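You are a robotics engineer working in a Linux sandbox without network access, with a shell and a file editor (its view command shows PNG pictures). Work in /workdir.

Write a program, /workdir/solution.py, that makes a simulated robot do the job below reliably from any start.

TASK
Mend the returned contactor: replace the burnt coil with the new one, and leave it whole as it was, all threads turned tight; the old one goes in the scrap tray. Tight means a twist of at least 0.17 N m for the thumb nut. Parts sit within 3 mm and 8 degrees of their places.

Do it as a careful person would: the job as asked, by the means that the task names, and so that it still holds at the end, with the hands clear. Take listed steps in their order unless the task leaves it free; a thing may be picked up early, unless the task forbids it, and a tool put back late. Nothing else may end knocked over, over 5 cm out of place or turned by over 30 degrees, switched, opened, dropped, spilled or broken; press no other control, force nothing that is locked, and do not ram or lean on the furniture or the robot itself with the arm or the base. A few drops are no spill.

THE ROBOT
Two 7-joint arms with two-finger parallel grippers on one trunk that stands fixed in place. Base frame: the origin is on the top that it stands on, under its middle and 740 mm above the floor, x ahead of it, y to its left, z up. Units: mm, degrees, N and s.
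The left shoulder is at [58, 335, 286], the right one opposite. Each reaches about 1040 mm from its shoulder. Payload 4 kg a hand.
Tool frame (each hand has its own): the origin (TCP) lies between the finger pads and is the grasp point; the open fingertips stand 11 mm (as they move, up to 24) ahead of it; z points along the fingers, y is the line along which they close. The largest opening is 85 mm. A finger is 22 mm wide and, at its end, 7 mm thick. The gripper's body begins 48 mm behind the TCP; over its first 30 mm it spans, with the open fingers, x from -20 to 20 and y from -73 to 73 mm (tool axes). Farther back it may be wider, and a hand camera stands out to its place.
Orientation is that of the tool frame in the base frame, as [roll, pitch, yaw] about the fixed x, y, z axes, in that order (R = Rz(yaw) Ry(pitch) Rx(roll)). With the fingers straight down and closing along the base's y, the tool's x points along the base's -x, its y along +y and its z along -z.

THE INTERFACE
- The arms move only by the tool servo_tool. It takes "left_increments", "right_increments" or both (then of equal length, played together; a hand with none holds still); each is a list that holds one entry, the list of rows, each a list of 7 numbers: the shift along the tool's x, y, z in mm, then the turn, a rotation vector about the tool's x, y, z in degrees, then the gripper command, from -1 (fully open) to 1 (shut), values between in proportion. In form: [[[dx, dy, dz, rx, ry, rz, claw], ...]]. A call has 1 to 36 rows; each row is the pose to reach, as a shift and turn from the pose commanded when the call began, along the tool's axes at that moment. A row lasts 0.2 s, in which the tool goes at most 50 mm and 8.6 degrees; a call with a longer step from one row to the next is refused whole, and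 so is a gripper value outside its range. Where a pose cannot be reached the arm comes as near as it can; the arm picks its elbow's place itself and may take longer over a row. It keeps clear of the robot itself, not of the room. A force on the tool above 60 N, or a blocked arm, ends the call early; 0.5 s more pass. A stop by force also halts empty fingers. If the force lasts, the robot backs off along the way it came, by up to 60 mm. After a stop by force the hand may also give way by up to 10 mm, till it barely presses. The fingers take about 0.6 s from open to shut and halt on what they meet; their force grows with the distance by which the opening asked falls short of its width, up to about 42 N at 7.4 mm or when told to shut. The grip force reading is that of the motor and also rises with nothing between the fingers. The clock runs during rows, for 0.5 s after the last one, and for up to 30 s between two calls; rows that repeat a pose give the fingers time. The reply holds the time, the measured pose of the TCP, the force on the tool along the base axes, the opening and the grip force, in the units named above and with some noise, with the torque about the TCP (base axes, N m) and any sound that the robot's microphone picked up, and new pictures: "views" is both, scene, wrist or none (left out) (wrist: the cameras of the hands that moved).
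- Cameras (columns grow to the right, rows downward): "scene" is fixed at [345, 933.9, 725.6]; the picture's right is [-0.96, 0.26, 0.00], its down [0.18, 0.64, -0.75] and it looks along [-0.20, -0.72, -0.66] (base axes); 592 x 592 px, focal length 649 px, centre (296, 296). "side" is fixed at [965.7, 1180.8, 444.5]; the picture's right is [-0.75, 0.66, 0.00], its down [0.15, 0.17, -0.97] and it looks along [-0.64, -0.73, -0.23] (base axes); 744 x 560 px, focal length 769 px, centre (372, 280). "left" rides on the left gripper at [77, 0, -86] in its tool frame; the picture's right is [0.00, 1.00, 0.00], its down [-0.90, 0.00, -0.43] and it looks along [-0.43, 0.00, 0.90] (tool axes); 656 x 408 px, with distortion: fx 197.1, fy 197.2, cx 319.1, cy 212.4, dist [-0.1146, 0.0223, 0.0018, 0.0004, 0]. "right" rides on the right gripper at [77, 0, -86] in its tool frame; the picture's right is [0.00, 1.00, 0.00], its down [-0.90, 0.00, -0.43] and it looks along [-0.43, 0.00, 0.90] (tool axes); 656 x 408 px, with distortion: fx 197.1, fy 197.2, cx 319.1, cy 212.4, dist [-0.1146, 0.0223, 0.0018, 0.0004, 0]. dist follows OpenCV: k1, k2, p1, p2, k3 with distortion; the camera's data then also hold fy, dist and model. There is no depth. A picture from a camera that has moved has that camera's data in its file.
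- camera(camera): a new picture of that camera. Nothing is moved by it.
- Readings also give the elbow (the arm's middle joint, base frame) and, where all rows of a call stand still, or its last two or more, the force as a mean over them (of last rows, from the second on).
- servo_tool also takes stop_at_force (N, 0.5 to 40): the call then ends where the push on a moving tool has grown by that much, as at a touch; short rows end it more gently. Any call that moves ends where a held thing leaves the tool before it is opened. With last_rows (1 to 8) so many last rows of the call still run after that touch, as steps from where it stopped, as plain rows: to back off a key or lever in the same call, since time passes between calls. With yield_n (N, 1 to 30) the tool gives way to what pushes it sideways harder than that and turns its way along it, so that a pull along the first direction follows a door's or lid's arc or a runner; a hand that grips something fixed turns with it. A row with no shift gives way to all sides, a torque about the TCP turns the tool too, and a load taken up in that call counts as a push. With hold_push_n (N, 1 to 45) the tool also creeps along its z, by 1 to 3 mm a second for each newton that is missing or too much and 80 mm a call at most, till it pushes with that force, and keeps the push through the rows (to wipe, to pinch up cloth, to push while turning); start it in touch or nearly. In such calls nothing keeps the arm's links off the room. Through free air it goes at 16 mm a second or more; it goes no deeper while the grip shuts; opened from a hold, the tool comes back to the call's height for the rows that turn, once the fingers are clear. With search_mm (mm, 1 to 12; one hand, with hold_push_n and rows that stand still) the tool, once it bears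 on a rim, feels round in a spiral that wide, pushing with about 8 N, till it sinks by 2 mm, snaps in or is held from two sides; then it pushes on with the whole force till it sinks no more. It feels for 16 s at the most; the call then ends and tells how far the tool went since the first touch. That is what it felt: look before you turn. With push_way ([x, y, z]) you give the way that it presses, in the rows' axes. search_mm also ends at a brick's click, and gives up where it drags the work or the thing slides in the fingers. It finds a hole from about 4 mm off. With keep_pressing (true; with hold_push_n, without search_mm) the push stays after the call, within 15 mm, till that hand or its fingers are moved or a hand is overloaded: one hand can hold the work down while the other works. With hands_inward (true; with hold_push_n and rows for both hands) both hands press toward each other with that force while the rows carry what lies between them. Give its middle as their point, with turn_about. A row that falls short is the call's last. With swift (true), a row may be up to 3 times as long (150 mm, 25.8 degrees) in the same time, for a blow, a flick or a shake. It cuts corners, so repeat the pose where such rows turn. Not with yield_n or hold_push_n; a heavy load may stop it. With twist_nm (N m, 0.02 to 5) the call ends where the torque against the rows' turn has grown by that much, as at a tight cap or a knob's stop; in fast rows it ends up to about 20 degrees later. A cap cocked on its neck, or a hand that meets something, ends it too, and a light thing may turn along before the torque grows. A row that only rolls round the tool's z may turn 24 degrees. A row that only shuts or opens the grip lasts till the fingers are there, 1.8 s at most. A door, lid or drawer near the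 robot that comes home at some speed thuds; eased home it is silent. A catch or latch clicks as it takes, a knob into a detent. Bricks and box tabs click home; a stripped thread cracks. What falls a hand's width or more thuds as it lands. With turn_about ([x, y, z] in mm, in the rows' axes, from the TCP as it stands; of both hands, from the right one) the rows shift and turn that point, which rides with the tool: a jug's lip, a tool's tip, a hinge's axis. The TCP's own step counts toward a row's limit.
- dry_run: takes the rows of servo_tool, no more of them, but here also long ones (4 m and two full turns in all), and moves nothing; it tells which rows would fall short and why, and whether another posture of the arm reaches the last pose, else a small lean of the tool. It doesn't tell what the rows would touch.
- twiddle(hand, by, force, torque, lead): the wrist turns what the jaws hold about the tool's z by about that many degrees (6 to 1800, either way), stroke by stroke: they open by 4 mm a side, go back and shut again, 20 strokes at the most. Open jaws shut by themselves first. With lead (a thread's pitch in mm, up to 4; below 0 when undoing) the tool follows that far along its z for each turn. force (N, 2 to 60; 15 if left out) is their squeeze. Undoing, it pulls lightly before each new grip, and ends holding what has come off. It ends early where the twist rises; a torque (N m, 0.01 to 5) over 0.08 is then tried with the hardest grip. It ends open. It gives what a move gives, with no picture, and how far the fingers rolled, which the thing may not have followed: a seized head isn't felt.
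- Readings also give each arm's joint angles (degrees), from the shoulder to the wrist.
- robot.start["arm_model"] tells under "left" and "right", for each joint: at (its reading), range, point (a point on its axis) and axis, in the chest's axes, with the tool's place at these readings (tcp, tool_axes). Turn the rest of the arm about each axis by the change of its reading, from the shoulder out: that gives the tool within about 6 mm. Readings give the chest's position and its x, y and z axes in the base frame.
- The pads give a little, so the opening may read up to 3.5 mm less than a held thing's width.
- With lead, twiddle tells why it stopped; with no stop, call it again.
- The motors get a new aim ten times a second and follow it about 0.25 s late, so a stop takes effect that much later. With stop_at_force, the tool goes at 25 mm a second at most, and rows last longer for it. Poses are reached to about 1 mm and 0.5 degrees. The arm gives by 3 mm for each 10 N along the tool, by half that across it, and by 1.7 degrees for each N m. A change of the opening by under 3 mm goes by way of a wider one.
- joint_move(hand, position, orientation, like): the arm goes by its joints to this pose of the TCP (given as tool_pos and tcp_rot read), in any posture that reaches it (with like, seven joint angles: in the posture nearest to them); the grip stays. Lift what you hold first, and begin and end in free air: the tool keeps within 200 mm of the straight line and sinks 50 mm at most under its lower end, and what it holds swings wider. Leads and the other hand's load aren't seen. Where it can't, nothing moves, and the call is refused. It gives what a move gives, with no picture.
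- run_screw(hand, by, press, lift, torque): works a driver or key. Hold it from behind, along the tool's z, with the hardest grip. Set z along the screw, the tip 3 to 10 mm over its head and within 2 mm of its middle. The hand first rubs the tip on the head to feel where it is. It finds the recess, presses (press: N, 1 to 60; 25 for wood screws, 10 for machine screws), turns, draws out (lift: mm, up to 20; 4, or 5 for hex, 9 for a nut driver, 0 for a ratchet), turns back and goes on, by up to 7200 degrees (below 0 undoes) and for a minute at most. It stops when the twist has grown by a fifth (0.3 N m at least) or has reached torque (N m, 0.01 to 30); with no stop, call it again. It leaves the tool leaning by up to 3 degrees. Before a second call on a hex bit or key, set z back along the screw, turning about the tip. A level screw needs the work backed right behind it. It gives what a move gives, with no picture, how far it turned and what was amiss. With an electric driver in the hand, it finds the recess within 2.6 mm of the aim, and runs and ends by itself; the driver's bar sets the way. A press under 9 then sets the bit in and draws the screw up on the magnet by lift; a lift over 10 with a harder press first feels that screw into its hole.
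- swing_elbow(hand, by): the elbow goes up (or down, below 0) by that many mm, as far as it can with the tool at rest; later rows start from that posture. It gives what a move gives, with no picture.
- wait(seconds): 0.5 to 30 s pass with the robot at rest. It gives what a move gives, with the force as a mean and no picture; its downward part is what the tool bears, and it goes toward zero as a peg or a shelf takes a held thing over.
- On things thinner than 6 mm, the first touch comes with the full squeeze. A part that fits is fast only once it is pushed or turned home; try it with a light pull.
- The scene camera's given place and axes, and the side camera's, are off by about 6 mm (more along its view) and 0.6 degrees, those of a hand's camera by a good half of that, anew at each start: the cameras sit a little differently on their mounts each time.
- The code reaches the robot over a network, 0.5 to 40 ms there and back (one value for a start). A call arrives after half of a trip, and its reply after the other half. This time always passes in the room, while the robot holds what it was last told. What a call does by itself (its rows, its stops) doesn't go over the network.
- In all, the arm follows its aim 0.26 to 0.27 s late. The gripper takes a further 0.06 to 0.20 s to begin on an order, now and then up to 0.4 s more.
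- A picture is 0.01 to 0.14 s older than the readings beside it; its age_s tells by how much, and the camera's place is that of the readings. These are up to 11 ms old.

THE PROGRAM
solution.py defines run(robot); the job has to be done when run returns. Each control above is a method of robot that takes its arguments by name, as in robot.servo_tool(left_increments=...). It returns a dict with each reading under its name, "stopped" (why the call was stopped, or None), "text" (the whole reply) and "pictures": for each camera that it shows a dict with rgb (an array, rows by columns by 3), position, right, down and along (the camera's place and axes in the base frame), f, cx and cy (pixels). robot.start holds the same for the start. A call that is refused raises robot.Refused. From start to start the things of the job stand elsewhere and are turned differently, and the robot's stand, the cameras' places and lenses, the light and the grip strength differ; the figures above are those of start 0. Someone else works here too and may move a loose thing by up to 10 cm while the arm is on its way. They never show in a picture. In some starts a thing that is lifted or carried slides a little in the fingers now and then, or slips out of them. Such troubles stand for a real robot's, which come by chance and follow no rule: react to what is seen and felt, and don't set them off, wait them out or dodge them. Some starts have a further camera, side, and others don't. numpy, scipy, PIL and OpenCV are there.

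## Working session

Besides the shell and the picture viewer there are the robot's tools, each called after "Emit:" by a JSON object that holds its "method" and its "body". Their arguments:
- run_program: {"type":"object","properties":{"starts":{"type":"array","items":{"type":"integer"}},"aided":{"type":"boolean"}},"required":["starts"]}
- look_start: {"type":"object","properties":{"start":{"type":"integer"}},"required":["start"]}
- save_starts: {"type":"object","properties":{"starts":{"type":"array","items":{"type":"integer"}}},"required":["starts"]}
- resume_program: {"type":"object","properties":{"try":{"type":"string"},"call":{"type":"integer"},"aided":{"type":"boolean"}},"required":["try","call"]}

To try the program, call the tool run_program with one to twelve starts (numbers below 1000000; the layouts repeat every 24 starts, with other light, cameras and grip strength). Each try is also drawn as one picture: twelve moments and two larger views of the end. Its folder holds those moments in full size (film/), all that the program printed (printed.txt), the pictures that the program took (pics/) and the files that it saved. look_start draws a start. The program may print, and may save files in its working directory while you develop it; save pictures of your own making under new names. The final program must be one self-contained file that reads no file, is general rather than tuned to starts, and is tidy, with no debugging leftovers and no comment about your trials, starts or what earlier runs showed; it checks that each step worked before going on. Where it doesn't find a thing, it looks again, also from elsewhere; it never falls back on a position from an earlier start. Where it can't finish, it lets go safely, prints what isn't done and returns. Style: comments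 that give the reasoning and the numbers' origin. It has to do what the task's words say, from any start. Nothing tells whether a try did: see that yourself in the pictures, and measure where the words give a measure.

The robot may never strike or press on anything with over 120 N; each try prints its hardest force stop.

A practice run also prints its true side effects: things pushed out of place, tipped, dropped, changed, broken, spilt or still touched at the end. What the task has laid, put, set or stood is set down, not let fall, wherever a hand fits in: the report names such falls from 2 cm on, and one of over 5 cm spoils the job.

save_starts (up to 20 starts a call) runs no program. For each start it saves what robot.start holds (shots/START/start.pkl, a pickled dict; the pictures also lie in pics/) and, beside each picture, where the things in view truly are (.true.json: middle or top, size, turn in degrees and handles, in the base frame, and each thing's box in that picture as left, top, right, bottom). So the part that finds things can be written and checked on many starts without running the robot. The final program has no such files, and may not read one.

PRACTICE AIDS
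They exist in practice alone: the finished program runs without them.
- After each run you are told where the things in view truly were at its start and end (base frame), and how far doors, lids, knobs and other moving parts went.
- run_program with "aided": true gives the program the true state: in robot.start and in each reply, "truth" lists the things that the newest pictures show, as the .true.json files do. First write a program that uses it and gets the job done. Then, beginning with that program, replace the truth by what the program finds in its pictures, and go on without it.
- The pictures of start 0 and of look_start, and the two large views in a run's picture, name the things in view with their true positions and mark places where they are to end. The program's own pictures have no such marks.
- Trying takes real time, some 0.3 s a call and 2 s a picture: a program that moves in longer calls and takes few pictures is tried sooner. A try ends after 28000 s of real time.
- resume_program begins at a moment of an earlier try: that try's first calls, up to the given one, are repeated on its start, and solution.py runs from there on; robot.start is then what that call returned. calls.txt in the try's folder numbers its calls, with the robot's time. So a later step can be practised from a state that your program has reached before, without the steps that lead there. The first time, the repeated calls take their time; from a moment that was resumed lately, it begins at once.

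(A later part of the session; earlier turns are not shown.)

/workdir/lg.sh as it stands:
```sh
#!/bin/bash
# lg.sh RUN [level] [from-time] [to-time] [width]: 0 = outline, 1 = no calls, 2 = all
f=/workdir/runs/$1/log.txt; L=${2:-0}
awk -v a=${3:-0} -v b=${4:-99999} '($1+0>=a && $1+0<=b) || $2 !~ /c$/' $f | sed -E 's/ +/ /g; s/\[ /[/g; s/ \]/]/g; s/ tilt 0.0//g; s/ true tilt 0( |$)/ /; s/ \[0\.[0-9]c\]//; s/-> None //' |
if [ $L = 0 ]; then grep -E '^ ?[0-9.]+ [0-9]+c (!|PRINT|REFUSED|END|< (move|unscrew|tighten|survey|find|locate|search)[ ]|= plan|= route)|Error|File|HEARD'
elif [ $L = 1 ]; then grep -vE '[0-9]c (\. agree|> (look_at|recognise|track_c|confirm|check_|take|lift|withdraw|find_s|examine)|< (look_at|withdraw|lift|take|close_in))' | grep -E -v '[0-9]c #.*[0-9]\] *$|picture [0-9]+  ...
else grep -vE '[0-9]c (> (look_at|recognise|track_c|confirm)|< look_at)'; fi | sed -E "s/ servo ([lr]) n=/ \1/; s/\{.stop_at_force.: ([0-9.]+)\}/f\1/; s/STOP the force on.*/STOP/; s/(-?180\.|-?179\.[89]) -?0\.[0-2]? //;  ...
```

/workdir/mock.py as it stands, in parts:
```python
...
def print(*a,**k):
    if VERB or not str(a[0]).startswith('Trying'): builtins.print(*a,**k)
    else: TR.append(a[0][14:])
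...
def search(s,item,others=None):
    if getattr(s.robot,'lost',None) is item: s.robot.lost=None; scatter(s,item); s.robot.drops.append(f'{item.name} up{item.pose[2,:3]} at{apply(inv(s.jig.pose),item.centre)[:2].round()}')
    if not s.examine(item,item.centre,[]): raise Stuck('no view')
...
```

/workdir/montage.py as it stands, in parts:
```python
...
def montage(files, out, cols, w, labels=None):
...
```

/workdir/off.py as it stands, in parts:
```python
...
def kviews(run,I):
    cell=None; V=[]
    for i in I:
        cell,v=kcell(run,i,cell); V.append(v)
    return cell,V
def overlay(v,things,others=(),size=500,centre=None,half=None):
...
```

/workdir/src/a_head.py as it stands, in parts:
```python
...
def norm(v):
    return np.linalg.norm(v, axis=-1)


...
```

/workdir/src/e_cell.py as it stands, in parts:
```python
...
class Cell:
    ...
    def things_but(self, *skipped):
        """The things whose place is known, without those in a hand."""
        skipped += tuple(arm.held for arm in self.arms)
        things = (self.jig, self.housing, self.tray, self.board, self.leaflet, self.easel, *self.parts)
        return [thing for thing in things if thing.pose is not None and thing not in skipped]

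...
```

```bash
cd /workdir && cat src/d_arm.py
```

```text
# ---------------------------------------------------------------------------
# The arms: reach, clearance and motion.
# ---------------------------------------------------------------------------

UPPER_ARM, FOREARM, HAND = 421.0, 314.0, 309.5    # link lengths, from the arm model
MAX_TILT = 55                                     # beyond this the hand's body meets the bench
APPROACH = 60                                     # the straight run into and out of a grasp
HIGH = 380                                        # well above everything on the bench
SQUEEZE = 12                                      # asked below a part's width: the full grip force


class Mishap(Exception):
    """A step went wrong in a way that a fresh look and another try may put right."""


class NoWay(Mishap):
    """The arm cannot get to a pose."""


class Stuck(Exception):
    """The job cannot be finished."""


def down(heading):
    """Fingers straight down, with the camera (the tool's x) toward that bearing."""
    return rot(heading * Z) @ np.diag([1.0, -1.0, -1.0])


def backed(tool, distance):
    return tool @ frame(-distance * Z)


def carried(tools, points):
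    """Where points of the tool frame are at each of the tool poses."""
    return np.asarray(points) @ tools[:, :3, :3].transpose(0, 2, 1) + tools[:, None, :3, 3]


def apart(tools, tool, upward=1.0):
    """How far poses are from one another: a degree of turn moves the hand camera by about a millimetre."""
    shift = (tools[..., :3, 3] - tool[..., :3, 3]) * (1, 1, upward)
    return norm(shift) + angle_between(tools[..., :3, 0], tool[..., :3, 0])


def rod(start, end, radius):
    """A link of the robot as a thing."""
    start, length = np.asarray(start, float), norm(np.subtract(end, start))
    shape = Shape(disc('grey', 0, 0, 2 * radius, (0, length)))
    return Thing('robot', shape, frame(start, swing(Z, unit(end - start))))


# The stand between the arms: foot, clamp and leaning pole, measured in the room's pictures.
STAND = [rod((0, 0, 0), (0, 0, 70), 50), rod((-95, 0, 100), (80, 0, 100), 36), rod((0, 0, 70), (-175, 0, 900), 28)]


@functools.lru_cache
def hand_spheres(opening):
    """Rows of x, y, z and radius that enclose the hand, in the tool frame."""
    inner, tip = opening / 2, fingertip(opening)
    half = [(x, inner + 3.5, tip - z, 3.7) for x in (-7.3, 0, 7.3) for z in (3.7, 11, 20, 30)]
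    half += [(x, inner + 10, tip - z, 5.5) for x in (-5, 5) for z in (11, 22, 34)]
    half += [(0, inner + 12, tip - 50, 17), (0, 30 + 0.6 * inner, -55, 19), (0, 45, -78, 21), (0, 16, -68, 21),
             (22, 22, -100, 22), (-22, 22, -100, 22), (65, 25, -152, 25)]
    body = [(83, 0, -100, 25), (60, 0, -115, 18), (-45, 0, -96, 25)] + [(0, 0, -z, 47) for z in range(124, 320, 31)]
    return np.vstack([half, np.array(half) * (1, -1, 1, 1), body])


@functools.lru_cache(16)
def load_spheres(shape):
    """Spheres that fill a held part's bounding box, in its own frame."""
    radius = 6.0
    ticks = [np.linspace(-h, h, int(h / 5) + 2) for h in shape.size / 2 - radius]
    points = shape.centre + np.array(list(itertools.product(*ticks)))
    points = points[shape.distance(points) < 2]
    return np.c_[points, np.full(len(points), radius)]


def gaps(points, radii, things):
    """For each row of spheres, the least distance to any of the things."""
    least = np.full(len(points), 200.0)
    for thing in things:
        local, shape = apply(inv(thing.pose), points), thing.shape
        gap = norm(np.maximum(np.abs(local - shape.centre) - shape.size / 2, 0)) - radii
        close = gap < 25
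        gap[close] = shape.distance(local[close]) - np.broadcast_to(radii, gap.shape)[close]
        least = np.minimum(least, gap.min(-1, initial=np.inf))
    return least


def detour(a, b, free, tries, ceiling):
    """Waypoints between two polar poses, found by growing a random tree from each till they meet."""
    chance, trees = np.random.default_rng(1), ([[a]], [[b]])
    scale = np.array([8, 1, 1, 3, 3, 1])    # about how many mm each coordinate moves the hand
    for k in range(tries):
        tree, other, margin = trees[k % 2], trees[1 - k % 2], max(7, 14 - 18 * k / tries)
        # The tight places are at the ends, so later tries keep nearer to the root.
        root, share = tree[0][0], chance.random(6) ** max(1, 6 * k / tries - 1)
        target = root + share * (other[0][0] - root) + chance.normal(size=6) * (15, 130, 0, 10, 10, 60)
        target[2] = chance.uniform(min(ceiling, max(80, min(a[2], b[2]))), ceiling)
        branch = min(tree, key=lambda path: norm((path[-1] - target) * scale))
        node = branch[-1] + (target - branch[-1]) * chance.random(6) * (chance.random(6) < 0.6)
        if not free(branch[-1], node, margin):
            continue
        tree.append([*branch, node])
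        rest = min(other, key=lambda path: norm((path[-1] - node) * scale))
        if free(node, rest[-1], margin):
            way = [*branch, node, *rest[::-1]][::1 - 2 * (k % 2)]
            for i in range(len(way) - 2, 0, -1):
                if free(way[i - 1], way[i + 1], margin):
                    del way[i]
            return way
    return []


class Arm:
    def __init__(self, cell, name):
        self.cell, self.name, self.camera = cell, name, Camera()
        base, shoulder = self.joint_points()[:2]
        self.shoulder = np.r_[base[:2], shoulder[2]]
        self.column = rod(self.shoulder * (1, 1, 0), self.shoulder + 50 * Z, 48)
        self.tower = rod(self.shoulder * (1, 1, 0), self.shoulder + 430 * Z, 48)    # with the upper arm over it
        self.aim, self.opening = self.pose, 85.0
        # Tool poses that the arm could not get to: as things stand now, and at any time in the present task.
        self.barred, self.missed = [], []
        # Places to wait at, above everything on the bench, and the arm's links there.
        rests = [self.from_polar([turn, distance, HIGH, 0, 0, 0])
                 for turn in range(-165, 166, 15) for distance in (270, 380, 490)]
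        self.rests = [(rest, self.links(rest)) for rest in rests]
        self.lens = apply(inv(self.pose), cell.robot.start['pictures'][name]['position'])
        self.held = self.hold = None    # the part in the fingers, and its pose in the tool frame

    def reading(self, key):
        return np.array(self.cell.reply[f'{self.name}_{key}'], float)[()]

    @property
    def pose(self):
        return frame(self.reading('tool_pos'),
                     Rotation.from_euler('xyz', self.reading('tcp_rot'), degrees=True).as_matrix())

    def joint_points(self):
        start = self.cell.robot.start
        model, T = start['arm_model'][self.name], frame(start['chest position'], np.transpose(start['chest axes']))
        points = []
        for point, axis, at, now in zip(model['point'], model['axis'], model['at'], self.reading('joint angles')):
            points.append(apply(T, point))
            T = T @ turned(np.eye(4), unit(axis) * (now - at), np.array(point))
        return points

    def links(self, tool=None):
        """Shoulder, upper arm, forearm, wrist and camera: as they stand now, or would at a tool pose.

        The sizes of the first two are those that the servo keeps the other hand away from."""
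        if tool is None:
            (base, shoulder, _, elbow, _, wrist, _), tool = self.joint_points(), self.pose
            axis = unit((shoulder - base) * (1, 1, 0))
        else:
            (elbow,), (wrist,), _, _ = self.posture(tool[None])
            axis = np.sign(self.shoulder[1]) * unit(np.cross(Z, wrist - self.shoulder))
        over = 45 * unit(wrist - elbow)
        palm, camera, behind = apply(tool, [(0, 0, -80), (108, 0, -115), (-70, 0, -115)])
        return [rod(self.shoulder - 54 * axis, self.shoulder + 54 * axis, 47),
                rod(self.shoulder + 40 * axis, elbow + 35 * axis, 47),
                rod(elbow - over, wrist + over, 55), rod(wrist, palm, 50), rod(camera, behind, 45)]

    def fingers(self):
        return Thing('robot', finger_shape(self.reading('grip_width')), self.pose)

    # -- what the arm can do ------------------------------------------------

    def posture(self, tools):
        """Elbow, wrist, last joint's angle and room to the joint limits, with the elbow kept up."""
        x, z = tools[:, :3, 0], tools[:, :3, 2]
        wrist = tools[:, :3, 3] - HAND * z
        line = wrist - self.shoulder
        span, side = norm(line), unit(np.cross(Z, line))
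        lift = np.arccos(np.clip((UPPER_ARM ** 2 + span ** 2 - FOREARM ** 2) / (2 * UPPER_ARM * span), -1, 1))[:, None]
        elbow = self.shoulder + UPPER_ARM * (np.cos(lift) * unit(line) + np.sin(lift) * np.cross(unit(line), side))
        forearm = unit(wrist - elbow)
        hinge, bend = unit(np.cross(forearm, z)), angle_between(forearm, z)
        roll = np.degrees(np.arctan2(np.sum(x * hinge, -1), np.sum(x * np.cross(z, hinge), -1)))
        tilt = angle_between(z, -Z)
        # If it reached across behind the stand's pole, the arm would be shut in there.
        own, pole = np.sign(self.shoulder[1]), STAND[-1].centre - self.shoulder
        unhooked = np.maximum(own * (bearing(line) - bearing(pole)), (own * wrist[:, 1] + 40) / 3)
        # The elbow's range allows a span of 243 to 735 mm, the wrist bends by 117 degrees at most,
        # and a nearly straight wrist would have to spin to follow a tilt.
        room = np.min([(span - 246) / 3, (728 - span) / 3, 112 - bend, bend - np.minimum(tilt + 2, 15),
                       125 - angle_between(hinge, side), 168 - np.abs(roll), 170 - np.abs(bearing(line)),
                       (MAX_TILT - tilt) * 5, (norm(line[:, :2]) - 170) / 3, unhooked], axis=0)
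        return elbow, wrist, roll, room

    def spheres(self, tools, opening, load=None):
        local = hand_spheres(opening) if load is None else np.vstack([hand_spheres(opening), load])
        return carried(tools, local[:, :3]), local[:, 3]

    def link_spheres(self, tools):
        elbow, wrist, _, _ = self.posture(tools)
        t = np.linspace(0.15, 1, 7)[:, None]
        links = (elbow, wrist), (self.shoulder[None], elbow)
        return np.hstack([a[:, None] + t * (b - a)[:, None] for a, b in links]), 50.0

    def lowest(self, tools, opening):
        """How high the hand is over the bench."""
        local = hand_spheres(opening)
        return (tools[:, 2, :3] @ local[:, :3].T - local[:, 3]).min(1) + tools[:, 2, 3]

    def run_out(self, tools, opening, things):
        """The clearance at the start, part way along and at the end of the straight run out of each grasp."""
        way = np.vstack([backed(tools, distance) for distance in (0, APPROACH / 3, APPROACH)])
        return self.clearance(way, opening, things, bench=False).reshape(3, -1)

    def clearance(self, tools, opening, things, load=None, bench=True):
        """The least gap between the arm at each tool pose and the bench, the stand or the things."""
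        fixed = [*STAND, *things, self.other.tower, *self.cell.bounds()]
        points, radii = self.spheres(tools, opening, load)
        gap = np.minimum(gaps(points, radii, [*fixed, self.column]), gaps(*self.link_spheres(tools), fixed))
        # The servo keeps the gripper's body a centimetre farther from the other arm than it must.
        palm = carried(tools, [(0, side * (42 + opening / 10), -70) for side in (1, -1)])
        gap = np.min([gap, gaps(palm, 31, [self.other.tower]), self.from_barred(tools)], axis=0)
        return np.minimum(gap, (points[..., 2] - radii).min(1)) if bench else gap

    def crowding(self, tools):
        """How far camera or wrist reach into the space that the other arm may need for its shoulder."""
        points = carried(tools, [(83, 0, -100), (0, 0, -40), (0, 0, -250)])
        distance = norm((points - self.other.shoulder)[..., :2])
        return np.maximum(0, np.array([135, 150, 145]) - distance) @ (0.6, 0.5, 0.5)

    def from_barred(self, tools):
        """Below zero near a pose that the arm could not get to. The hand comes from above, so height counts little."""
        gap = np.full(len(tools), 200.0)
        for barred in self.barred:
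            gap = np.minimum(gap, apart(tools, barred, upward=0.1) - 12)
        return gap

    def doubts(self, tools):
        """How many missed poses had the wrist, and so the whole arm, about where these have it."""
        wrists, missed = (carried(np.reshape(poses, (-1, 4, 4)), [-HAND * Z]) for poses in (tools, self.missed))
        return (norm(wrists - missed[:, 0]) < 120).sum(1)

    @property
    def other(self):
        return next(arm for arm in self.cell.arms if arm is not self)

    def polar(self, tool):
        """Bearing and distance from the shoulder, height, tilt and roll. Moving evenly in these
        keeps the hand off its own column and the last joint inside its range."""
        line = tool[:3, 3] - self.shoulder * (1, 1, 0)
        R = rot(-bearing(line) * Z) @ tool[:3, :3]
        lean = swing(-Z, R[:, 2])
        roll = bearing(lean.T @ R[:, 0])
        roll += 360 * np.round((self.posture(tool[None])[2][0] - roll) / 360)
        return np.array([bearing(line), norm(line[:2]), line[2], *rotvec(lean)[:2], roll])

    def from_polar(self, polar):
        turn, distance, height, lean_x, lean_y, roll = polar
        return frame(self.shoulder * (1, 1, 0), rot(turn * Z)) @ frame((distance, 0, height),
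                                                                     rot((lean_x, lean_y, 0)) @ down(roll))

    def leg(self, a, b, stride, turn, eased=False):
        """Tool poses from polar a to b, at most stride mm and turn degrees apart."""
        d = b - a
        length = norm([np.radians(d[0]) * max(a[1], b[1]), d[1], d[2]])
        angle = abs(d[0] + d[5]) + norm(d[3:5]) + abs(d[0]) * np.radians(max(norm(a[3:5]), norm(b[3:5])))
        speeds = np.ones(int(max(length / stride, angle / turn)) + 1)
        if eased:
            speeds = np.r_[0.3, 0.7, speeds[1:], 0.7, 0.3]
        return [self.from_polar(a + d * s) for s in np.cumsum(speeds) / speeds.sum()]

    def en_route(self):
        """The arguments for clearance() while the arm travels."""
        things = [*self.cell.things_but(self.held), *self.other.links(), self.other.fingers()]
        load = None
        if self.held:
            load = load_spheres(self.held.shape).copy()
            load[:, :3] = apply(self.hold, load[:, :3])
        return max(self.opening, self.reading('grip_width')), things, load

    def route(self, goal, patience):
        """Polar legs to the goal: straight, else as low over things as will do, else round them."""
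        opening, things, load = self.en_route()
        ends = np.array([self.aim, goal])
        slack, end_gaps = min(0, self.posture(ends)[3].min()) - 3, self.clearance(ends, opening, things, load)
        barred = min(0, self.from_barred(ends)[0] - 1)
        if self.from_barred(ends)[1] < barred or end_gaps[1] < min(-3, end_gaps[0]):
            return None

        def free(a, b, margin=14, brink=-np.inf):
            tools = np.array([self.from_polar(a), *self.leg(a, b, 12, 6)])
            _, _, roll, room = self.posture(tools)
            if room.min() < slack or np.abs(np.diff(roll)).max() > 45 or self.from_barred(tools).min() < barred:
                return False
            if self.held and self.cell.from_edge(tools[:, :3, 3]).min() < brink:
                return False
            # Near either end the way may be as tight as that end is.
            needed = np.minimum(margin, (end_gaps - 2 + apart(tools[:, None], ends) / 30).min(1))
            return (self.clearance(tools, opening, things, load) >= needed).all()

        def raised(polar, height):
            return np.r_[polar[:2], max(polar[2], height), polar[3:]]

        def legs(way):
            return [(p, q) for p, q in zip(way, way[1:]) if np.abs(p - q).max() > 1e-3]

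        a, b = self.polar(self.aim), self.polar(goal)
        heights = [h for h in (0, 110, 150, 190, 240, 310, HIGH) if h == 0 or h > min(a[2], b[2])]
        ways = [[a, b]] * bool(abs(a[2] - b[2]) < 30 or norm(ends[0, :2, 3] - ends[1, :2, 3]) < 30)
        ways += [[a, raised(a, h or b[2]), raised(b, h or a[2]), b] for h in heights]
        # In case it slips, a part is carried well inside the bench's edge and low, if it can be.
        attempts = [(free, HIGH)]
        if self.held:
            inland = functools.partial(free, brink=min(90, *self.cell.from_edge(ends[:, :3, 3]) - 15))
            attempts[:0] = [(inland, max(a[2], b[2]) + 40), (inland, HIGH)]
        for test, ceiling in attempts:
            low = (way for way in ways if way[1][2] <= max(ceiling, a[2], b[2]))
            plain = (way for way in low if all(test(*leg) for leg in legs(way)))
            way = next(plain, None) or detour(a, b, test, patience, ceiling)
            if way:
                return legs(way)
        return None

    def lowered(self, legs):
        """Tool poses along the legs, but no higher than the things below ask for. A high fall scatters far."""
        tools = np.array([self.aim] + [tool for a, b in legs for tool in self.leg(a, b, 10, 4)])
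        floor = min(tools[0, 2, 3], tools[-1, 2, 3])
        heights, sinking = tools[:, 2, 3].copy(), np.r_[False, np.ones(len(tools) - 2, bool), False]
        while sinking.any():
            trial = tools[sinking]
            trial[:, 2, 3] = heights[sinking] - 10
            sinking[sinking] = ((trial[:, 2, 3] >= floor) & (self.posture(trial)[3] > 3)
                                & (self.clearance(trial, *self.en_route()) > 22))
            heights[sinking] -= 10
        # Ramps instead of steps, as the servo cuts corners.
        along = np.r_[0, np.cumsum(apart(tools[1:], tools[:-1], upward=0))]
        ramps = (heights - 1.5 * np.maximum(0, np.abs(along[:, None] - along) - 10)).max(1)
        tools[:, 2, 3] = np.minimum(tools[:, 2, 3], ramps)
        path = [tools[0]]
        for tool, following in zip(tools[1:], tools[2:]):
            step = inv(path[-1]) @ following
            if norm(step[:3, 3]) > 24 or norm(rotvec(step[:3, :3])) > 8.2:
                path.append(tool)
        return [*path[1:], tools[-1]]

    # -- moving -------------------------------------------------------------

    def send(self, rows, **options):
        """One servo call, its rows ending in the opening in mm. Returns why it stopped early, or None."""
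        rows = np.array(rows, float)
        tools = [self.aim @ frame(row[:3], rot(row[3:6])) for row in rows]
        increments = np.c_[rows[:, :6], np.clip(1 - 2 * rows[:, 6] / 85, -1, 1)]
        reply = self.cell.call('servo_tool', **{f'{self.name}_increments': [increments.tolist()]}, **options)
        self.aim, self.opening = tools[-1], rows[-1, 6]
        short = re.search(r'\d+', ' '.join(str(value) for key, value in reply.items() if 'out of reach' in key))
        if reply['stopped'] or short or 'hold_push_n' in options:
            self.aim = self.pose
        if self.held:
            part, pose = self.held, self.pose @ self.hold
            # Empty fingers close to the opening asked, which is well under the part's width.
            if self.reading('grip_width') < self.opening + SQUEEZE / 3:
                # The call ends where the part left the hand, so that is where to look for it.
                part.pose, part.sure, self.held = shifted(part.pose, (pose - part.pose)[:3, 3] * (1, 1, 0)), False, None
                raise Mishap(f'the {part.name} slipped out of the fingers')
            part.pose = pose
        if short:
            self.barred.append(tools[min(int(short[0]), len(tools)) - 1])
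            self.raise_elbow()
            raise NoWay(f'the {self.name} arm fell short of a pose')
        return reply['stopped']

    def follow(self, tools, **options):
        while tools:
            steps = [inv(self.aim) @ tool for tool in tools[:36]]
            rows = [[*step[:3, 3], *rotvec(step[:3, :3]), self.opening] for step in steps]
            # Rotation vectors wrap at half a turn, so a call ends before that.
            rows = list(itertools.takewhile(lambda row: norm(row[3:6]) < 150, rows))
            stopped = self.send(rows, **options)
            if stopped:
                return stopped
            tools = tools[len(rows):]
        return None

    def room_to_roll(self, angle):
        """How much of this turn about the tool's z the servo would carry out, less a margin."""
        turns = np.linspace(0, angle + np.copysign(8, angle), 37)
        rows = [[0, 0, 0, 0, 0, turn, 1 - 2 * self.opening / 85] for turn in turns[1:]]
        reply = self.cell.robot.dry_run(**{f'{self.name}_increments': [rows]})
        short = re.search(r'fall short: row (\d+)', reply['text'])
        return turns[int(short[1]) - 1 if short else -1] - np.copysign(8, angle)

    def elbow_drift(self):
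        return norm(self.reading('elbow') - self.posture(self.pose[None])[0][0])

    def raise_elbow(self, allowed=20):
        """The servo lets the elbow wander and the upper arm twist as the hand turns; planning counts on neither."""
        if not self.held:
            self.untwist(max(20, allowed / 2))
        if self.elbow_drift() > allowed:
            self.cell.call('swing_elbow', hand=self.name, by=300)
            self.aim = self.pose

    def untwist(self, allowed=20):
        """High up, where the hand may swing about, the arm can go by its joints to the posture of posture()."""
        if self.aim[2, 3] < HIGH - 40 or abs(self.reading('joint angles')[2]) < allowed:
            return
        (elbow,), (wrist,), (roll,), _ = self.posture(self.aim[None])
        upper, fore, side = elbow - self.shoulder, wrist - elbow, -np.sign(self.shoulder[1])
        outward = unit((wrist - self.shoulder) * (1, 1, 0))
        like = [side * bearing(outward), 90 - angle_between(upper, outward), 0, angle_between(upper, fore), 0,
                angle_between(fore, -Z), side * roll]
        with contextlib.suppress(self.cell.robot.Refused):
            self.cell.call('joint_move', hand=self.name, position=self.reading('tool_pos').tolist(),
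                           orientation=self.reading('tcp_rot').tolist(), like=np.round(like, 1).tolist())
        self.aim = self.pose

    def unwind(self):
        """Takes the hand up, if it can get there, and sets the arm's posture right."""
        turn, distance, *_, roll = self.polar(self.aim)
        for goal in (self.from_polar([turn, np.clip(distance, 300, 490), HIGH, 0, 0, np.clip(roll, -90, 90)]),
                     shifted(self.aim, (HIGH - self.aim[2, 3]) * Z)):
            with contextlib.suppress(NoWay):
                if self.aim[2, 3] < HIGH - 40:
                    self.go(goal, patience=250)
        self.untwist()
        self.raise_elbow()

    def go(self, goal, patience):
        legs = self.route(goal, patience)
        if legs is None:
            self.barred.append(goal)
            self.missed.append(goal)
            raise NoWay(f'the {self.name} arm has no free way')
        if self.held:
            tools = self.lowered(legs)
        else:
            tools = [tool for a, b in legs for tool in self.leg(a, b, 42, 7.8, eased=True)]
        self.other.barred.clear()
        try:
            if self.follow(tools + [goal]):
                raise Mishap(f'the {self.name} arm was stopped on its way')
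        except NoWay:
            if apart(self.barred[-1], goal, upward=0.1) < 50:
                self.barred.append(goal)
                self.missed.append(goal)
            raise

    def travel(self, goal, right_of_way=True):
        if apart(self.aim, goal) < 3:
            return
        self.raise_elbow(allowed=90)
        if self.elbow_drift() > 130 and not self.held:
            self.unwind()
        if right_of_way:
            self.cell.make_way(self, goal)
        self.go(goal, patience=900 if right_of_way else 250)
        if right_of_way:
            self.cell.make_way(self, goal)

    def try_travel(self, goal, right_of_way=True):
        """For poses that can be done without. Says whether the arm got there."""
        try:
            self.travel(goal, right_of_way)
        except NoWay:
            return False
        return True

    def slide(self, goal, stride, force=None, **options):
        """Moves straight, stride mm a row. With a force (N), stops at a touch and says so."""
        start, step = self.aim, inv(self.aim) @ goal
        count = int(max(norm(step[:3, 3]) / stride, norm(rotvec(step[:3, :3])) / 5)) + 1
        tools = [start @ part_of(step, s) for s in np.arange(1, count + 1) / count]
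        if self.follow(tools, **options, **({'stop_at_force': force} if force else {})):
            return True
        # Each pose is missed by up to 1 mm at random, but a miss that persists is an error of the aim.
        self.aim = self.aim @ part_of(inv(self.aim) @ self.pose, 0.3)
        return False

    def roll(self, angle):
        self.send([[0, 0, 0, 0, 0, turn, self.opening] for turn in np.linspace(0, angle, int(abs(angle) / 20) + 2)[1:]])

    def set_fingers(self, opening):
        self.send([[0, 0, 0, 0, 0, 0, min(opening, 85)]] * 2)
        return float(self.reading('grip_width'))

    def look(self):
        picture = self.cell.robot.camera(camera=self.name)['pictures'][self.name]
        near = [self.fingers(), self.other.fingers(), *self.other.links(), *self.cell.fixtures()]
        if self.held:
            near.append(Thing('held', self.held.shape, self.pose @ self.hold))
        # The camera's given place and the tool's reading differ by a millimetre. The tool's counts,
        # since what is seen is to be reached with it.
        return View({**picture, 'position': apply(self.pose, self.lens)}, self.camera, near)
```

```bash
cd /workdir && cat > t35.py <<'EOF'
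import re,glob,collections,numpy as np
res=collections.defaultdict(list)
for f in sorted(glob.glob('runs/0[234]*_start*/log.txt')):
    if int(f[5:8])<29: continue
    L=[re.sub(r' +',' ',l).replace('[ ','[') for l in open(f)]
    name=None;q=None
    for i,l in enumerate(L):
        m=re.search(r'> examine\(([a-z ]+),',l)
        if m: name=m[1]; q=None
        m=re.search(r'< recognise -> .*, ([-0-9.]+)\]',l)
        if m: q=float(m[1])
        m=re.search(r'< examine -> (True|False)',l)
        if m and q is not None:
            e=re.search(r'err \[([^\]]*)\]',l); e=np.linalg.norm(np.array(e[1].split(),float)) if e else -1
            res[name].append((q,m[1],round(e,1),f[5:-8]))
for k,v in res.items():
    T=sorted(x for x in v if x[1]=='True'); F=sorted((x for x in v if x[1]=='False'),reverse=True)
    print(k,len(T),len(F)); print('  T',[(x[0],x[2],x[3]) for x in T[:6]]); print('  F',[(x[0],x[3]) for x in F[:8]]); print('  wrong',[(x[0],x[2],x[3]) for x in T if x[2]>5])
EOF
python3 t35.py; for r in 042_start725 042_start738; do echo $r; ./lg.sh $r 0 0 9999 200 | tail -8; tail -3 runs/$r/log.txt | cut -c1-250; ls runs/$r; done
```

```text
new coil 79 3
  T [(0.68, np.float64(0.8), '040_start492'), (0.71, np.float64(0.5), '036_start34'), (0.71, np.float64(0.9), '039_start100'), (0.74, np.float64(1.0), '036_start27'), (0.75, np.float64(1.0), '042_start720'), (0.76, np.float64(0.8), '031_start9')]
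  F [(0.19, '041_start610'), (0.19, '040_start503'), (0.13, '039_start101')]
  wrong []
scrap tray 63 0
  T [(0.8, np.float64(1.9), '039_start105'), (0.86, np.float64(1.0), '042_start725'), (0.86, np.float64(1.2), '039_start106'), (0.86, np.float64(2.0), '041_start610'), (0.87, np.float64(1.5), '041_start600'), (0.87, np.float64(9.3), '039_start107')]
  F []
  wrong [(0.87, np.float64(9.3), '039_start107')]
burnt coil 47 2
  T [(0.8, np.float64(0.6), '039_start100'), (0.81, np.float64(0.8), '039_start97'), (0.83, np.float64(0.5), '039_start99'), (0.83, np.float64(0.7), '041_start608'), (0.83, np.float64(1.0), '042_start720'), (0.85, np.float64(0.8), '031_start12')]
  F [(0.11, '038_start74'), (0.01, '042_start721')]
  wrong []
armature 30 35
  T [(0.7, np.float64(0.7), '042_start738'), (0.72, np.float64(1.1), '036_start32'), (0.79, np.float64(0.1), '038_start66'), (0.79, np.float64(0.8), '036_start32'), (0.82, np.float64(0.9), '039_start105'), (0.83, np.float64(0.6), '031_start12')]
  F [(0.36, '038_start53'), (0.2, '038_start53'), (0.2, '038_start53'), (0.15, '038_start53'), (0.13, '038_start53'), (0.13, '038_start53'), (0.1, '036_start35'), (0.09, '038_start53')]
  wrong [(0.84, np.float64(40.0), '038_start66')]
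thumb nut 21 61
  T [(0.84, np.float64(2.9), '042_start733'), (0.92, np.float64(5.6), '031_start12'), (1.05, np.float64(1.1), '041_start603'), (1.06, np.float64(0.3), '042_start738'), (1.06, np.float64(0.8), '042_start733'), (1.06, np.float64(1.3), '042_start733')]
  F [(0.79, '036_start32'), (0.71, '038_start72'), (0.67, '036_start32'), (0.67, '038_start72'), (0.66, '039_start114'), (0.65, '036_start32'), (0.64, '036_start32'), (0.62, '039_start114')]
  wrong [(0.92, np.float64(5.6), '031_start12')]
head 23 8
  T [(0.55, np.float64(0.6), '042_start720'), (0.58, np.float64(0.4), '042_start720'), (0.59, np.float64(0.6), '041_start608'), (0.62, np.float64(1.2), '039_start107'), (0.64, np.float64(0.2), '042_start733'), (0.65, np.float64(0.2), '042_start733')]
  F [(0.44, '040_start503'), (0.25, '042_start720'), (0.23, '041_start603'), (0.22, '041_start606'), (0.21, '039_start107'), (0.21, '042_start720'), (0.18, '042_start720'), (0.12, '038_start74')]
  wrong []
042_start725
 683.7 51c < move new coil: c=[61.3 -175.3 40.5] yaw 90.6 | err [0.3 -0.3 -0.5] dyaw 0.6 [9.2c]
 683.7 52c = plan(armature, seat, None) -> Step(Grasp(left at [0. 0. 40.] y=[0. 1. 0.] z=[-0.1 0. -1.] w=45.6 o=68) -> [59.8 -175.3 49.] yaw 90.6 last=True) armature: c=[-58.9 -171.9 21.1] yaw 31.8 | 
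 717.0 53c < move armature: c=[60.2 -175.1 70.1] yaw 90.6 | err [0.2 -0.1 0.1] dyaw 0.6 [2.1c]
 717.0 57c = plan(head, seat, None) -> Step(Grasp(right at [0. 0. 36.] y=[0. 1. 0.] z=[0. 0. -1.] w=56.2 o=78) -> [-79.4 167.8 9.1] yaw -178.9 tilt 12.0 last=False) head: c=[-21.1 131. 23.1] yaw 2.0 |
 773.4 58c ! confirm Mishap the head is not where it was
 791.5 59c = route([-172.5 61.8 102.] yaw 120.0 tilt 180.0, 900) -> 3 legs [1.0c]
 816.3 61c < locate head: c=[-62.3 168.7 23.1] yaw -179.0 | err [-0.3 0.7 0.1] dyaw -0.0 [3.0c]
 816.3 63c = plan(head, seat, None) -> Step(Grasp(left at [8.3 0. 37.4] y=[-0. -1. -0.] z=[-0.5 0. -0.9] w=56.2 o=78) -> [-79.4 167.8 9.1] yaw -178.9 tilt 12.0 last=False) head: c=[-62.3 168.7 23.1] y
 816.3    63c   = plan(head, seat, None) -> Step(Grasp(left at [ 8.3  0.  37.4] y=[-0. -1. -0.] z=[-0.5  0.  -0.9] w=56.2 o=78) -> [-79.4 167.8   9.1] yaw -178.9 tilt 12.0 last=False) head: c=[-62.3 168.7  23.1] yaw -179.0 tilt 0.0 | err [-0.3  0.7  
 816.3    63c   > close_in(head, Grasp(left at [ 8.3  0.  37.4] y=[-0. -1. -0.] z=[-0.5  0.  -0.9] w=56.2 o=78))
 821.2    63c     #373 servo l n=2 [0. 0. 0. 0. 0. 0.]  -> [-126.4  115.   101.2] [179.8   0.2  29.9] F [ 0.1 -0.4 -0.1] T 0.0 w 78.9 0.0 q [  36  134   32 -135] el62   
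keep
log.txt
pics
printed.txt
solution.py
042_start738
 762.7 63c < move head: c=[9.2 175.4 79.1] yaw 90.0 | err [0.2 0.4 0.1] dyaw 0.0 [6.3c]
 762.7 64c = plan(thumb nut, seat, None) -> Step(Grasp(right at [0. 0. 27.5] y=[1. -0. 0.] z=[0. 0. -1.] w=24.7 o=47) -> [9.1 209.4 102.] yaw 90.0 last=True) thumb nut: c=[130.3 154.7 8.5] yaw 119.5 |
 770.8 64c ! confirm Mishap the thumb nut is not where it was
 770.8 64c ! close_in Mishap the thumb nut is not where it was
 770.8 64c ! move Mishap the thumb nut is not where it was
 770.8 64c ! tighten Mishap the thumb nut is not where it was
 770.8 64c PRINT Trying again: the thumb nut is not where it was.
 787.0 65c < locate thumb nut: c=[159.2 136.2 12.2] yaw 62.5 tilt 90.0 | err [0.2 0.2 0.2] dyaw -0.5 true tilt 90
 787.0    65c     < examine -> True thumb nut: c=[159.2 136.2  12.2] yaw 62.5 tilt 90.0 | err [0.2 0.2 0.2] dyaw -0.5 true tilt 90 [0.6c]
 787.0    65c   < locate -> None thumb nut: c=[159.2 136.2  12.2] yaw 62.5 tilt 90.0 | err [0.2 0.2 0.2] dyaw -0.5 true tilt 90 [0.6c]
 787.0    65c   > move(thumb nut, seat)
keep
log.txt
pics
printed.txt
solution.py
```

```bash
cd /workdir && for r in 042_start725 042_start738 039_start104 042_start733; do echo == $r; ls -la --time-style=full-iso runs/$r | cut -c24-; tail -5 runs/$r/printed.txt | cut -c1-300; done; ./lg.sh 042_start725 0 0 700 200 | cut -c1-170 | sed -n 1,60p
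```

```text
== 042_start725

ent   4096 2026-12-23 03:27:37.993574521 +0000 .
ent   4096 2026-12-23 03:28:21.489576600 +0000 ..
ent  20480 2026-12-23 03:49:02.181635913 +0000 .link
ent   4096 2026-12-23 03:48:53.157635481 +0000 keep
ent 116928 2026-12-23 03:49:02.509635928 +0000 log.txt
ent  12288 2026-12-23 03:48:53.132959391 +0000 pics
ent    243 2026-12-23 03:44:58.953624285 +0000 printed.txt
ent 133411 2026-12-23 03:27:37.373156734 +0000 solution.py
Trying again: the head slipped out of the fingers.
Trying again: the new coil is not where it was.
Trying again: the new coil is not where it was.
Trying again: the new coil is not where it was.
Trying again: the new coil is not where it was.
== 042_start738

ent   4096 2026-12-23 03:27:35.321574393 +0000 .
ent   4096 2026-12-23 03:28:21.489576600 +0000 ..
ent  20480 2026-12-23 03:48:53.841359517 +0000 .link
ent   4096 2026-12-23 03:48:53.873635516 +0000 keep
ent 107545 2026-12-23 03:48:54.673635554 +0000 log.txt
ent  12288 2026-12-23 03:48:53.839153963 +0000 pics
ent    202 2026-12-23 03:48:44.345635060 +0000 printed.txt
ent 133411 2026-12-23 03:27:34.609727186 +0000 solution.py
Trying again: the armature slipped out of the fingers.
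Trying again: the left arm fell short of a pose.
Trying again: the left arm fell short of a pose.
Trying again: the thumb nut is not where it was.
== 039_start104
== 042_start733

ent    4096 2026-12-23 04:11:07.317699263 +0000 .
ent    4096 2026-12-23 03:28:21.489576600 +0000 ..
ent   14514 1970-01-01 00:00:00.000000000 +0000 calls.txt
ent    4096 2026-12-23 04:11:06.897699243 +0000 film
ent 1101828 1970-01-01 00:00:00.000000000 +0000 film.png
ent    4096 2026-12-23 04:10:18.289696919 +0000 keep
ent  218724 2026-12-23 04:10:24.109697197 +0000 log.txt
ent   12288 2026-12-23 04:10:18.237696916 +0000 pics
ent     989 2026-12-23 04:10:18.569696932 +0000 printed.txt
ent  133411 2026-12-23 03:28:18.321908122 +0000 solution.py
Trying again: the place for the thumb nut is not clear.
Trying again: the place for the thumb nut is not clear.
Trying again: the place for the thumb nut is not clear.
Trying again: the thumb nut slipped out of the fingers.
The contactor is mended.
 77.2 19c < survey housing: c=[60.5 -174.9 62.] yaw 90.3 | err [0.5 0.1 -0.] dyaw 0.3 [18.1c]
 98.0 20c < find new coil: c=[209.7 -444.7 15.2] yaw 89.9 tilt 4.5 | err [-0.3 -0.6 -0.8] dyaw -0.1 [1.6c]
 201.4 21c < unscrew thumb nut: c=[60. -142. 138.5] yaw 90.2 tilt 0.1 | err [1. 0. -1.5] dyaw 85.2
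 201.4 21c = plan(thumb nut, aside, Grasp(left at [-0.2 -0.2 29.] y=[1. -0.3 0.] z=[0. -0. -1.] w=24.7 o=39)) -> Step(Grasp(left at [-0.2 -0.2 29.] y=[1. -0.3 0.] z=[0. -
 215.3 22c < move thumb nut: c=[180. -155.1 8.5] yaw 90.2 | err [0. -0.1 -0.5] dyaw 85.2
 352.7 23c < unscrew thumb nut: c=[59.7 -209.3 139.4] yaw 90.3 tilt 0.2 | err [0.7 0.7 0.4] dyaw -135.7 [1.1c]
 352.7 23c = plan(thumb nut, aside, Grasp(left at [-0.1 0.5 27.3] y=[-1. -0.1 -0.] z=[0. 0. -1.] w=24.7 o=39)) -> Step(Grasp(left at [-0.1 0.5 27.3] y=[-1. -0.1 -0.] z=[0
 364.4 23c < move thumb nut: c=[161.2 -75.8 8.6] yaw 90.8 | err [0.2 0.2 -0.4] dyaw -135.2
 364.4 23c = plan(head, aside, None) -> Step(Grasp(left at [0. 0. 36.] y=[0. 1. 0.] z=[-0.1 0. -1.] w=56.2 o=78) -> [-74.6 167.9 0.] yaw -89.5 last=True) head: c=[60. -17
 383.4 27c = route([-74.5 167.8 91.5] yaw 90.4 tilt 173.2, 900) -> 3 legs [2.2c]
 393.6 27c PRINT FORCED DROP head from [-1.3 126.3 106.6]
 396.5 27c ! set_down Mishap the head slipped out of the fingers
 396.5 27c ! move Mishap the head slipped out of the fingers
 396.5 27c PRINT Trying again: the head slipped out of the fingers.
 422.3 31c < locate head: c=[-21.1 131. 23.1] yaw 2.0 | err [-0.1 -0. 0.1] dyaw 0.0 [3.7c]
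 422.3 31c < move head: c=[-21.1 131. 23.1] yaw 2.0 | err [-0.1 -0. 0.1] dyaw 0.0 [3.7c]
 422.3 31c = plan(armature, aside, None) -> Step(Grasp(left at [0. 0. 40.] y=[0. 1. 0.] z=[-0.1 0. -1.] w=45.6 o=68) -> [-59.4 -172.3 0.] yaw 31.7 last=True) armature: c=
 458.4 32c < move armature: c=[-58.9 -171.9 21.1] yaw 31.8 | err [0.1 0.1 0.1] dyaw 0.8 [1.8c]
 471.9 33c < find scrap tray: c=[133.2 86.6 15.] yaw 96.5 | err [-0.8 0.6 -0.] dyaw -0.5
 471.9 33c = plan(burnt coil, tray, None) -> Step(Grasp(left at [0. -1.5 33.] y=[0. 1. 0.] z=[-0.1 0. -1.] w=45.0 o=67) -> [133.9 87.9 4.1] yaw -29.9 last=True) burnt coi
 487.4 34c PRINT FORCED DROP burnt coil from [61.1 -176. 66.5]
 506.6 34c < move burnt coil: c=[134.1 86.3 19.5] yaw -29.0 | err [-0.9 -0.7 -0.5] dyaw 0.0 [1.8c]
 506.6 35c = plan(new coil, seat, None) -> Step(Grasp(left at [2.1 -1.5 32.] y=[0. 1. 0.] z=[-0.2 0. -1.] w=45.0 o=67) -> [59.6 -175.4 25.] yaw 89.8 last=True) new coil: 
 518.5 35c ! confirm Mishap the new coil is not where it was
 518.5 35c ! close_in Mishap the new coil is not where it was
 518.5 35c ! move Mishap the new coil is not where it was
 518.5 35c PRINT Trying again: the new coil is not where it was.
 537.1 37c < locate new coil: c=[209.4 -444.7 14.3] yaw 90.0 tilt 3.9 | err [-0.6 -0.6 -1.7] dyaw -0.0 [2.0c]
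 537.1 37c = plan(new coil, seat, None) -> Step(Grasp(left at [2.2 -1.5 32.] y=[0. 1. 0.] z=[-0.2 0. -1.] w=45.0 o=67) -> [59.6 -175.4 25.] yaw 89.8 last=True) new coil: 
 548.8 37c ! confirm Mishap the new coil is not where it was
 548.8 37c ! close_in Mishap the new coil is not where it was
 548.8 37c ! move Mishap the new coil is not where it was
 548.8 37c PRINT Trying again: the new coil is not where it was.
 562.5 39c < locate new coil: c=[209.3 -444.6 14.3] yaw 90.1 tilt 5.2 | err [-0.7 -0.5 -1.7] dyaw 0.1 [1.9c]
 562.5 40c = plan(new coil, seat, None) -> Step(Grasp(left at [2.1 -1.5 32.] y=[0. 1. 0.] z=[-0.2 0. -1.] w=45.0 o=67) -> [59.6 -175.4 25.] yaw 89.8 last=True) new coil: 
 574.2 40c ! confirm Mishap the new coil is not where it was
 574.2 40c ! close_in Mishap the new coil is not where it was
 574.2 40c ! move Mishap the new coil is not where it was
 574.2 40c PRINT Trying again: the new coil is not where it was.
 587.9 41c < locate new coil: c=[209.4 -444.5 14.4] yaw 90.0 tilt 4.7 | err [-0.5 -0.5 -1.6] dyaw 0.0 [1.8c]
 587.9 42c = plan(new coil, seat, None) -> Step(Grasp(left at [2.1 -1.5 32.] y=[0. 1. 0.] z=[-0.2 0. -1.] w=45.0 o=67) -> [59.6 -175.4 25.] yaw 89.8 last=True) new coil: 
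 599.6 42c ! confirm Mishap the new coil is not where it was
 599.6 42c ! close_in Mishap the new coil is not where it was
 599.6 42c ! move Mishap the new coil is not where it was
 599.6 42c PRINT Trying again: the new coil is not where it was.
 613.7 44c < locate new coil: c=[209.3 -444.5 14.2] yaw 89.9 tilt 3.9 | err [-0.6 -0.4 -1.8] dyaw -0.1 [1.8c]
 613.7 49c = plan(new coil, seat, None) -> Step(Grasp(left at [5.1 -1.5 31.] y=[0. 1. 0.] z=[-0.5 0. -0.9] w=45.0 o=67) -> [218.1 -255.5 0.1] yaw 60.0 last=False) new coi
 646.2 50c = plan(new coil, seat, None) -> Step(Grasp(left at [0. -1.5 33.] y=[0. 1. 0.] z=[-0.1 0. -1.] w=45.0 o=67) -> [59.6 -175.4 25.] yaw 89.8 last=True) new coil: c
 683.7 51c < move new coil: c=[61.3 -175.3 40.5] yaw 90.6 | err [0.3 -0.3 -0.5] dyaw 0.6 [9.2c]
 683.7 52c = plan(armature, seat, None) -> Step(Grasp(left at [0. 0. 40.] y=[0. 1. 0.] z=[-0.1 0. -1.] w=45.6 o=68) -> [59.8 -175.3 49.] yaw 90.6 last=True) armature: c=[ls: cannot access 'runs/039_start104': No such file or directory
tail: cannot open 'runs/039_start104/printed.txt' for reading: No such file or directory
```

```bash
cd /workdir && ./lg.sh 042_start725 2 506 540 200 | grep -E 'agree new|picture|confirm|examine' | head -40
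```

```text
 506.6 34c #203 picture 47 left
 506.6 34c < confirm -> 0.88 burnt coil: c=[134.1 86.3 19.5] yaw -29.0 | err [-0.9 -0.7 -0.5] dyaw 0.0
 514.6 35c #205 picture 48 left
 514.6 35c . agree new coil e=0.60 c=0.14 q=0.67 at [207.7 -446. -0.2] yaw 89.9 tilt 4.5
 514.6 35c < confirm -> 0.23 new coil: c=[209.6 -444.9 15.2] yaw 89.9 tilt 4.5 | err [-0.4 -0.8 -0.8] dyaw -0.1
 518.5 35c #208 picture 49 left
 518.5 35c . agree new coil e=0.40 c=0.16 q=0.48 at [207.4 -446.7 -0.2] yaw 89.6 tilt 4.5
 518.5 35c ! confirm Mishap the new coil is not where it was
 522.9 35c > examine(new coil, [209.6 -444.9 10.], list11)
 528.2 35c #215 picture 50 left
 531.3 35c #217 picture 51 left
 537.1 36c #221 picture 52 left
 537.1 36c . agree new coil e=0.66 c=0.28 q=0.80 at [207.5 -445.6 -1.1] yaw 90.0 tilt 3.9
 537.1 36c . agree new coil e=0.64 c=0.21 q=0.75 at [208.2 -443.7 29.8] yaw 90.0 tilt 176.5
 537.1 36c . agree new coil e=0.64 c=0.17 q=0.73 at [208.2 -443.7 29.8] yaw -89.9 tilt 176.4
 537.1 36c . agree new coil e=0.62 c=0.17 q=0.71 at [207.6 -445.6 -1.1] yaw -90.1 tilt 3.7
 537.1 36c . agree new coil e=0.38 c=0.10 q=0.43 at [211.1 -446.6 30.3] yaw 179.7 tilt 174.3
 537.1 36c . agree new coil e=0.34 c=0.07 q=0.37 at [209.2 -449.3 -0.6] yaw -0.4 tilt 6.2
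 537.1 36c . agree new coil e=0.66 c=0.27 q=0.80 at [207.5 -445.6 -1.1] yaw 90.0 tilt 3.9
 537.1 36c . agree new coil e=0.66 c=0.27 q=0.80 at [207.5 -445.6 -1.1] yaw 90.0 tilt 3.9
 537.1 37c . agree new coil e=0.64 c=0.22 q=0.75 at [208.2 -443.7 29.8] yaw 90.0 tilt 176.4
 537.1 37c . agree new coil e=0.64 c=0.18 q=0.73 at [208.2 -443.7 29.9] yaw -90.0 tilt 175.8
 537.1 37c . agree new coil e=0.62 c=0.17 q=0.70 at [207.6 -445.6 -1.1] yaw -90.1 tilt 3.7
 537.1 37c . agree new coil e=0.55 c=0.28 q=0.69 at [208.4 -443.6 0.] yaw 89.8
 537.1 37c < examine -> True new coil: c=[209.4 -444.7 14.3] yaw 90.0 tilt 3.9 | err [-0.6 -0.6 -1.7] dyaw -0.0 [2.0c]
```

```bash
cd /workdir && cat > t36.py <<'EOF'
from off import *
run='042_start725'
cell,V=kviews(run,[48,49,50,51,52])
c=cell.new_coil
print([t for t in V[0].truth if 'coil' in str(t.get('name','')).lower()] if isinstance(V[0].truth,list) else V[0].truth)
ims=[overlay(v,[c],cell.things_but(c),size=400) for v in V]
cell2,W=kviews('042_start733',[75,76,77])
ims+=[overlay(v,[cell2.head],cell2.things_but(cell2.head),size=400) for v in W]
montage(ims,'/workdir/pics/m.png',4,400)
EOF
python3 t36.py; grep -n "def coil" -A22 src/b_models.py
```

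```text
[{'name': 'new coil', 'centre': [210.0, -444.0, 17.0], 'size': [36.0, 45.0, 33.0], 'yaw': 90.0, 'tilt': 0, 'foot_top_z': [0.0, 33.0]}, {'name': 'burnt coil', 'centre': [135.0, 87.0, 21.0], 'size': [36.0, 45.0, 33.0], 'yaw': -29.0, 'tilt': 0, 'foot_top_z': [4.0, 37.0]}, {'name': 'spare coil kit board', 'centre': [81.0, -517.0, 4.0], 'size': [120.0, 130.0, 8.0], 'yaw': 125.0, 'tilt': 0, 'foot_top_z': [0.0, 8.0]}, {'name': 'coil change leaflet', 'centre': [-193.0, -302.0, 133.0], 'size': [420.0, 193.0, 265.0], 'yaw': 102.0, 'tilt': 0, 'foot_top_z': [0.0, 265.0]}]
127:def coil(flange, winding, terminal, *label):
128-    return Shape(box(flange, 36, 42, (0, 3)), box(winding, 34, 40, (3, 28)), box(flange, 36, 42, (28, 31)),
129-                 box('hole', 15.2, 15.2, (-0.05, 31.05)), box(terminal, 27, (-24, -20), (20, 30)), *label)
130-
131-
132-# Measured in close pictures. Each part's origin is the middle of its underside, x runs along
133-# the contactor, and -y is its front, where the jig's label asks for the coil's terminals.
134-JIG = Shape(box('slate', 160, 110, (0, 10)), box('yellow', 84, (-53, -42), (10, 10.4)),
135-            box('metal', 88, (29, 37.5), (10, 17), 'y'), box('metal', (44.7, 53.5), 56, (10, 17), 'x'))
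136-HOUSING = Shape(box('black', 88, 56, (10, 15)), box('black', (27, 44), 56, (15, 56), 'x'),
137-                box('black', (27, 40.4), 49, (56, 63), 'x'), disc('metal', 34, 0, 6, (63, 114), 'x'),
138-                box('yellow', 42, (-27.5, -23), (15, 20)), box('steel', 51.4, 14, (15, 25)),
139-                box('steel', 13, 14, (25, 45)), box('steel', (19.5, 25.7), 14, (25, 45), 'x'))
140-NEW_COIL = coil('white', 'copper', 'yellow', box('grey', 27, (-20.2, -20), (5, 20)))
141-BURNT_COIL = coil('brown', 'soot', 'brown')
142-ARMATURE = Shape(box('steel', 51.4, 14, (19.5, 27)), box('steel', (19.5, 25.7), 14, (0, 19.5), 'x'),
143-                 box('steel', 13, 14, (0, 19.5)), disc('print', 0, 0, 24, (6.5, 19.5)),
144-                 box('red', 17, 45.6, (27, 32)), box('red', 10.2, 39.6, (32, 42.2)))
145-HEAD = Shape(box('grey', 88, 56, (38, 46)), box('grey', 88, (25, 28), (0, 38), 'y'),
146-             box('grey', (41, 44), 50, (0, 38), 'x'), box('shade', 82, 50, (1, 38)),
147-             box('red', 10, 18, (46, 46.2)), disc('hole', 34, 0, 7.5, (46, 46.05), 'x'),
148-             box('brass', (15, 29), (27.9, 28.05), (20.5, 34), 'xy'), box('brass', 14, (27.9, 28.05), (20.5, 34), 'y'),
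149-             box('hole', (17.7, 26.3), (28, 28.1), (22, 30), 'xy'), box('hole', 8.6, (28, 28.1), (22, 30), 'y'),
```

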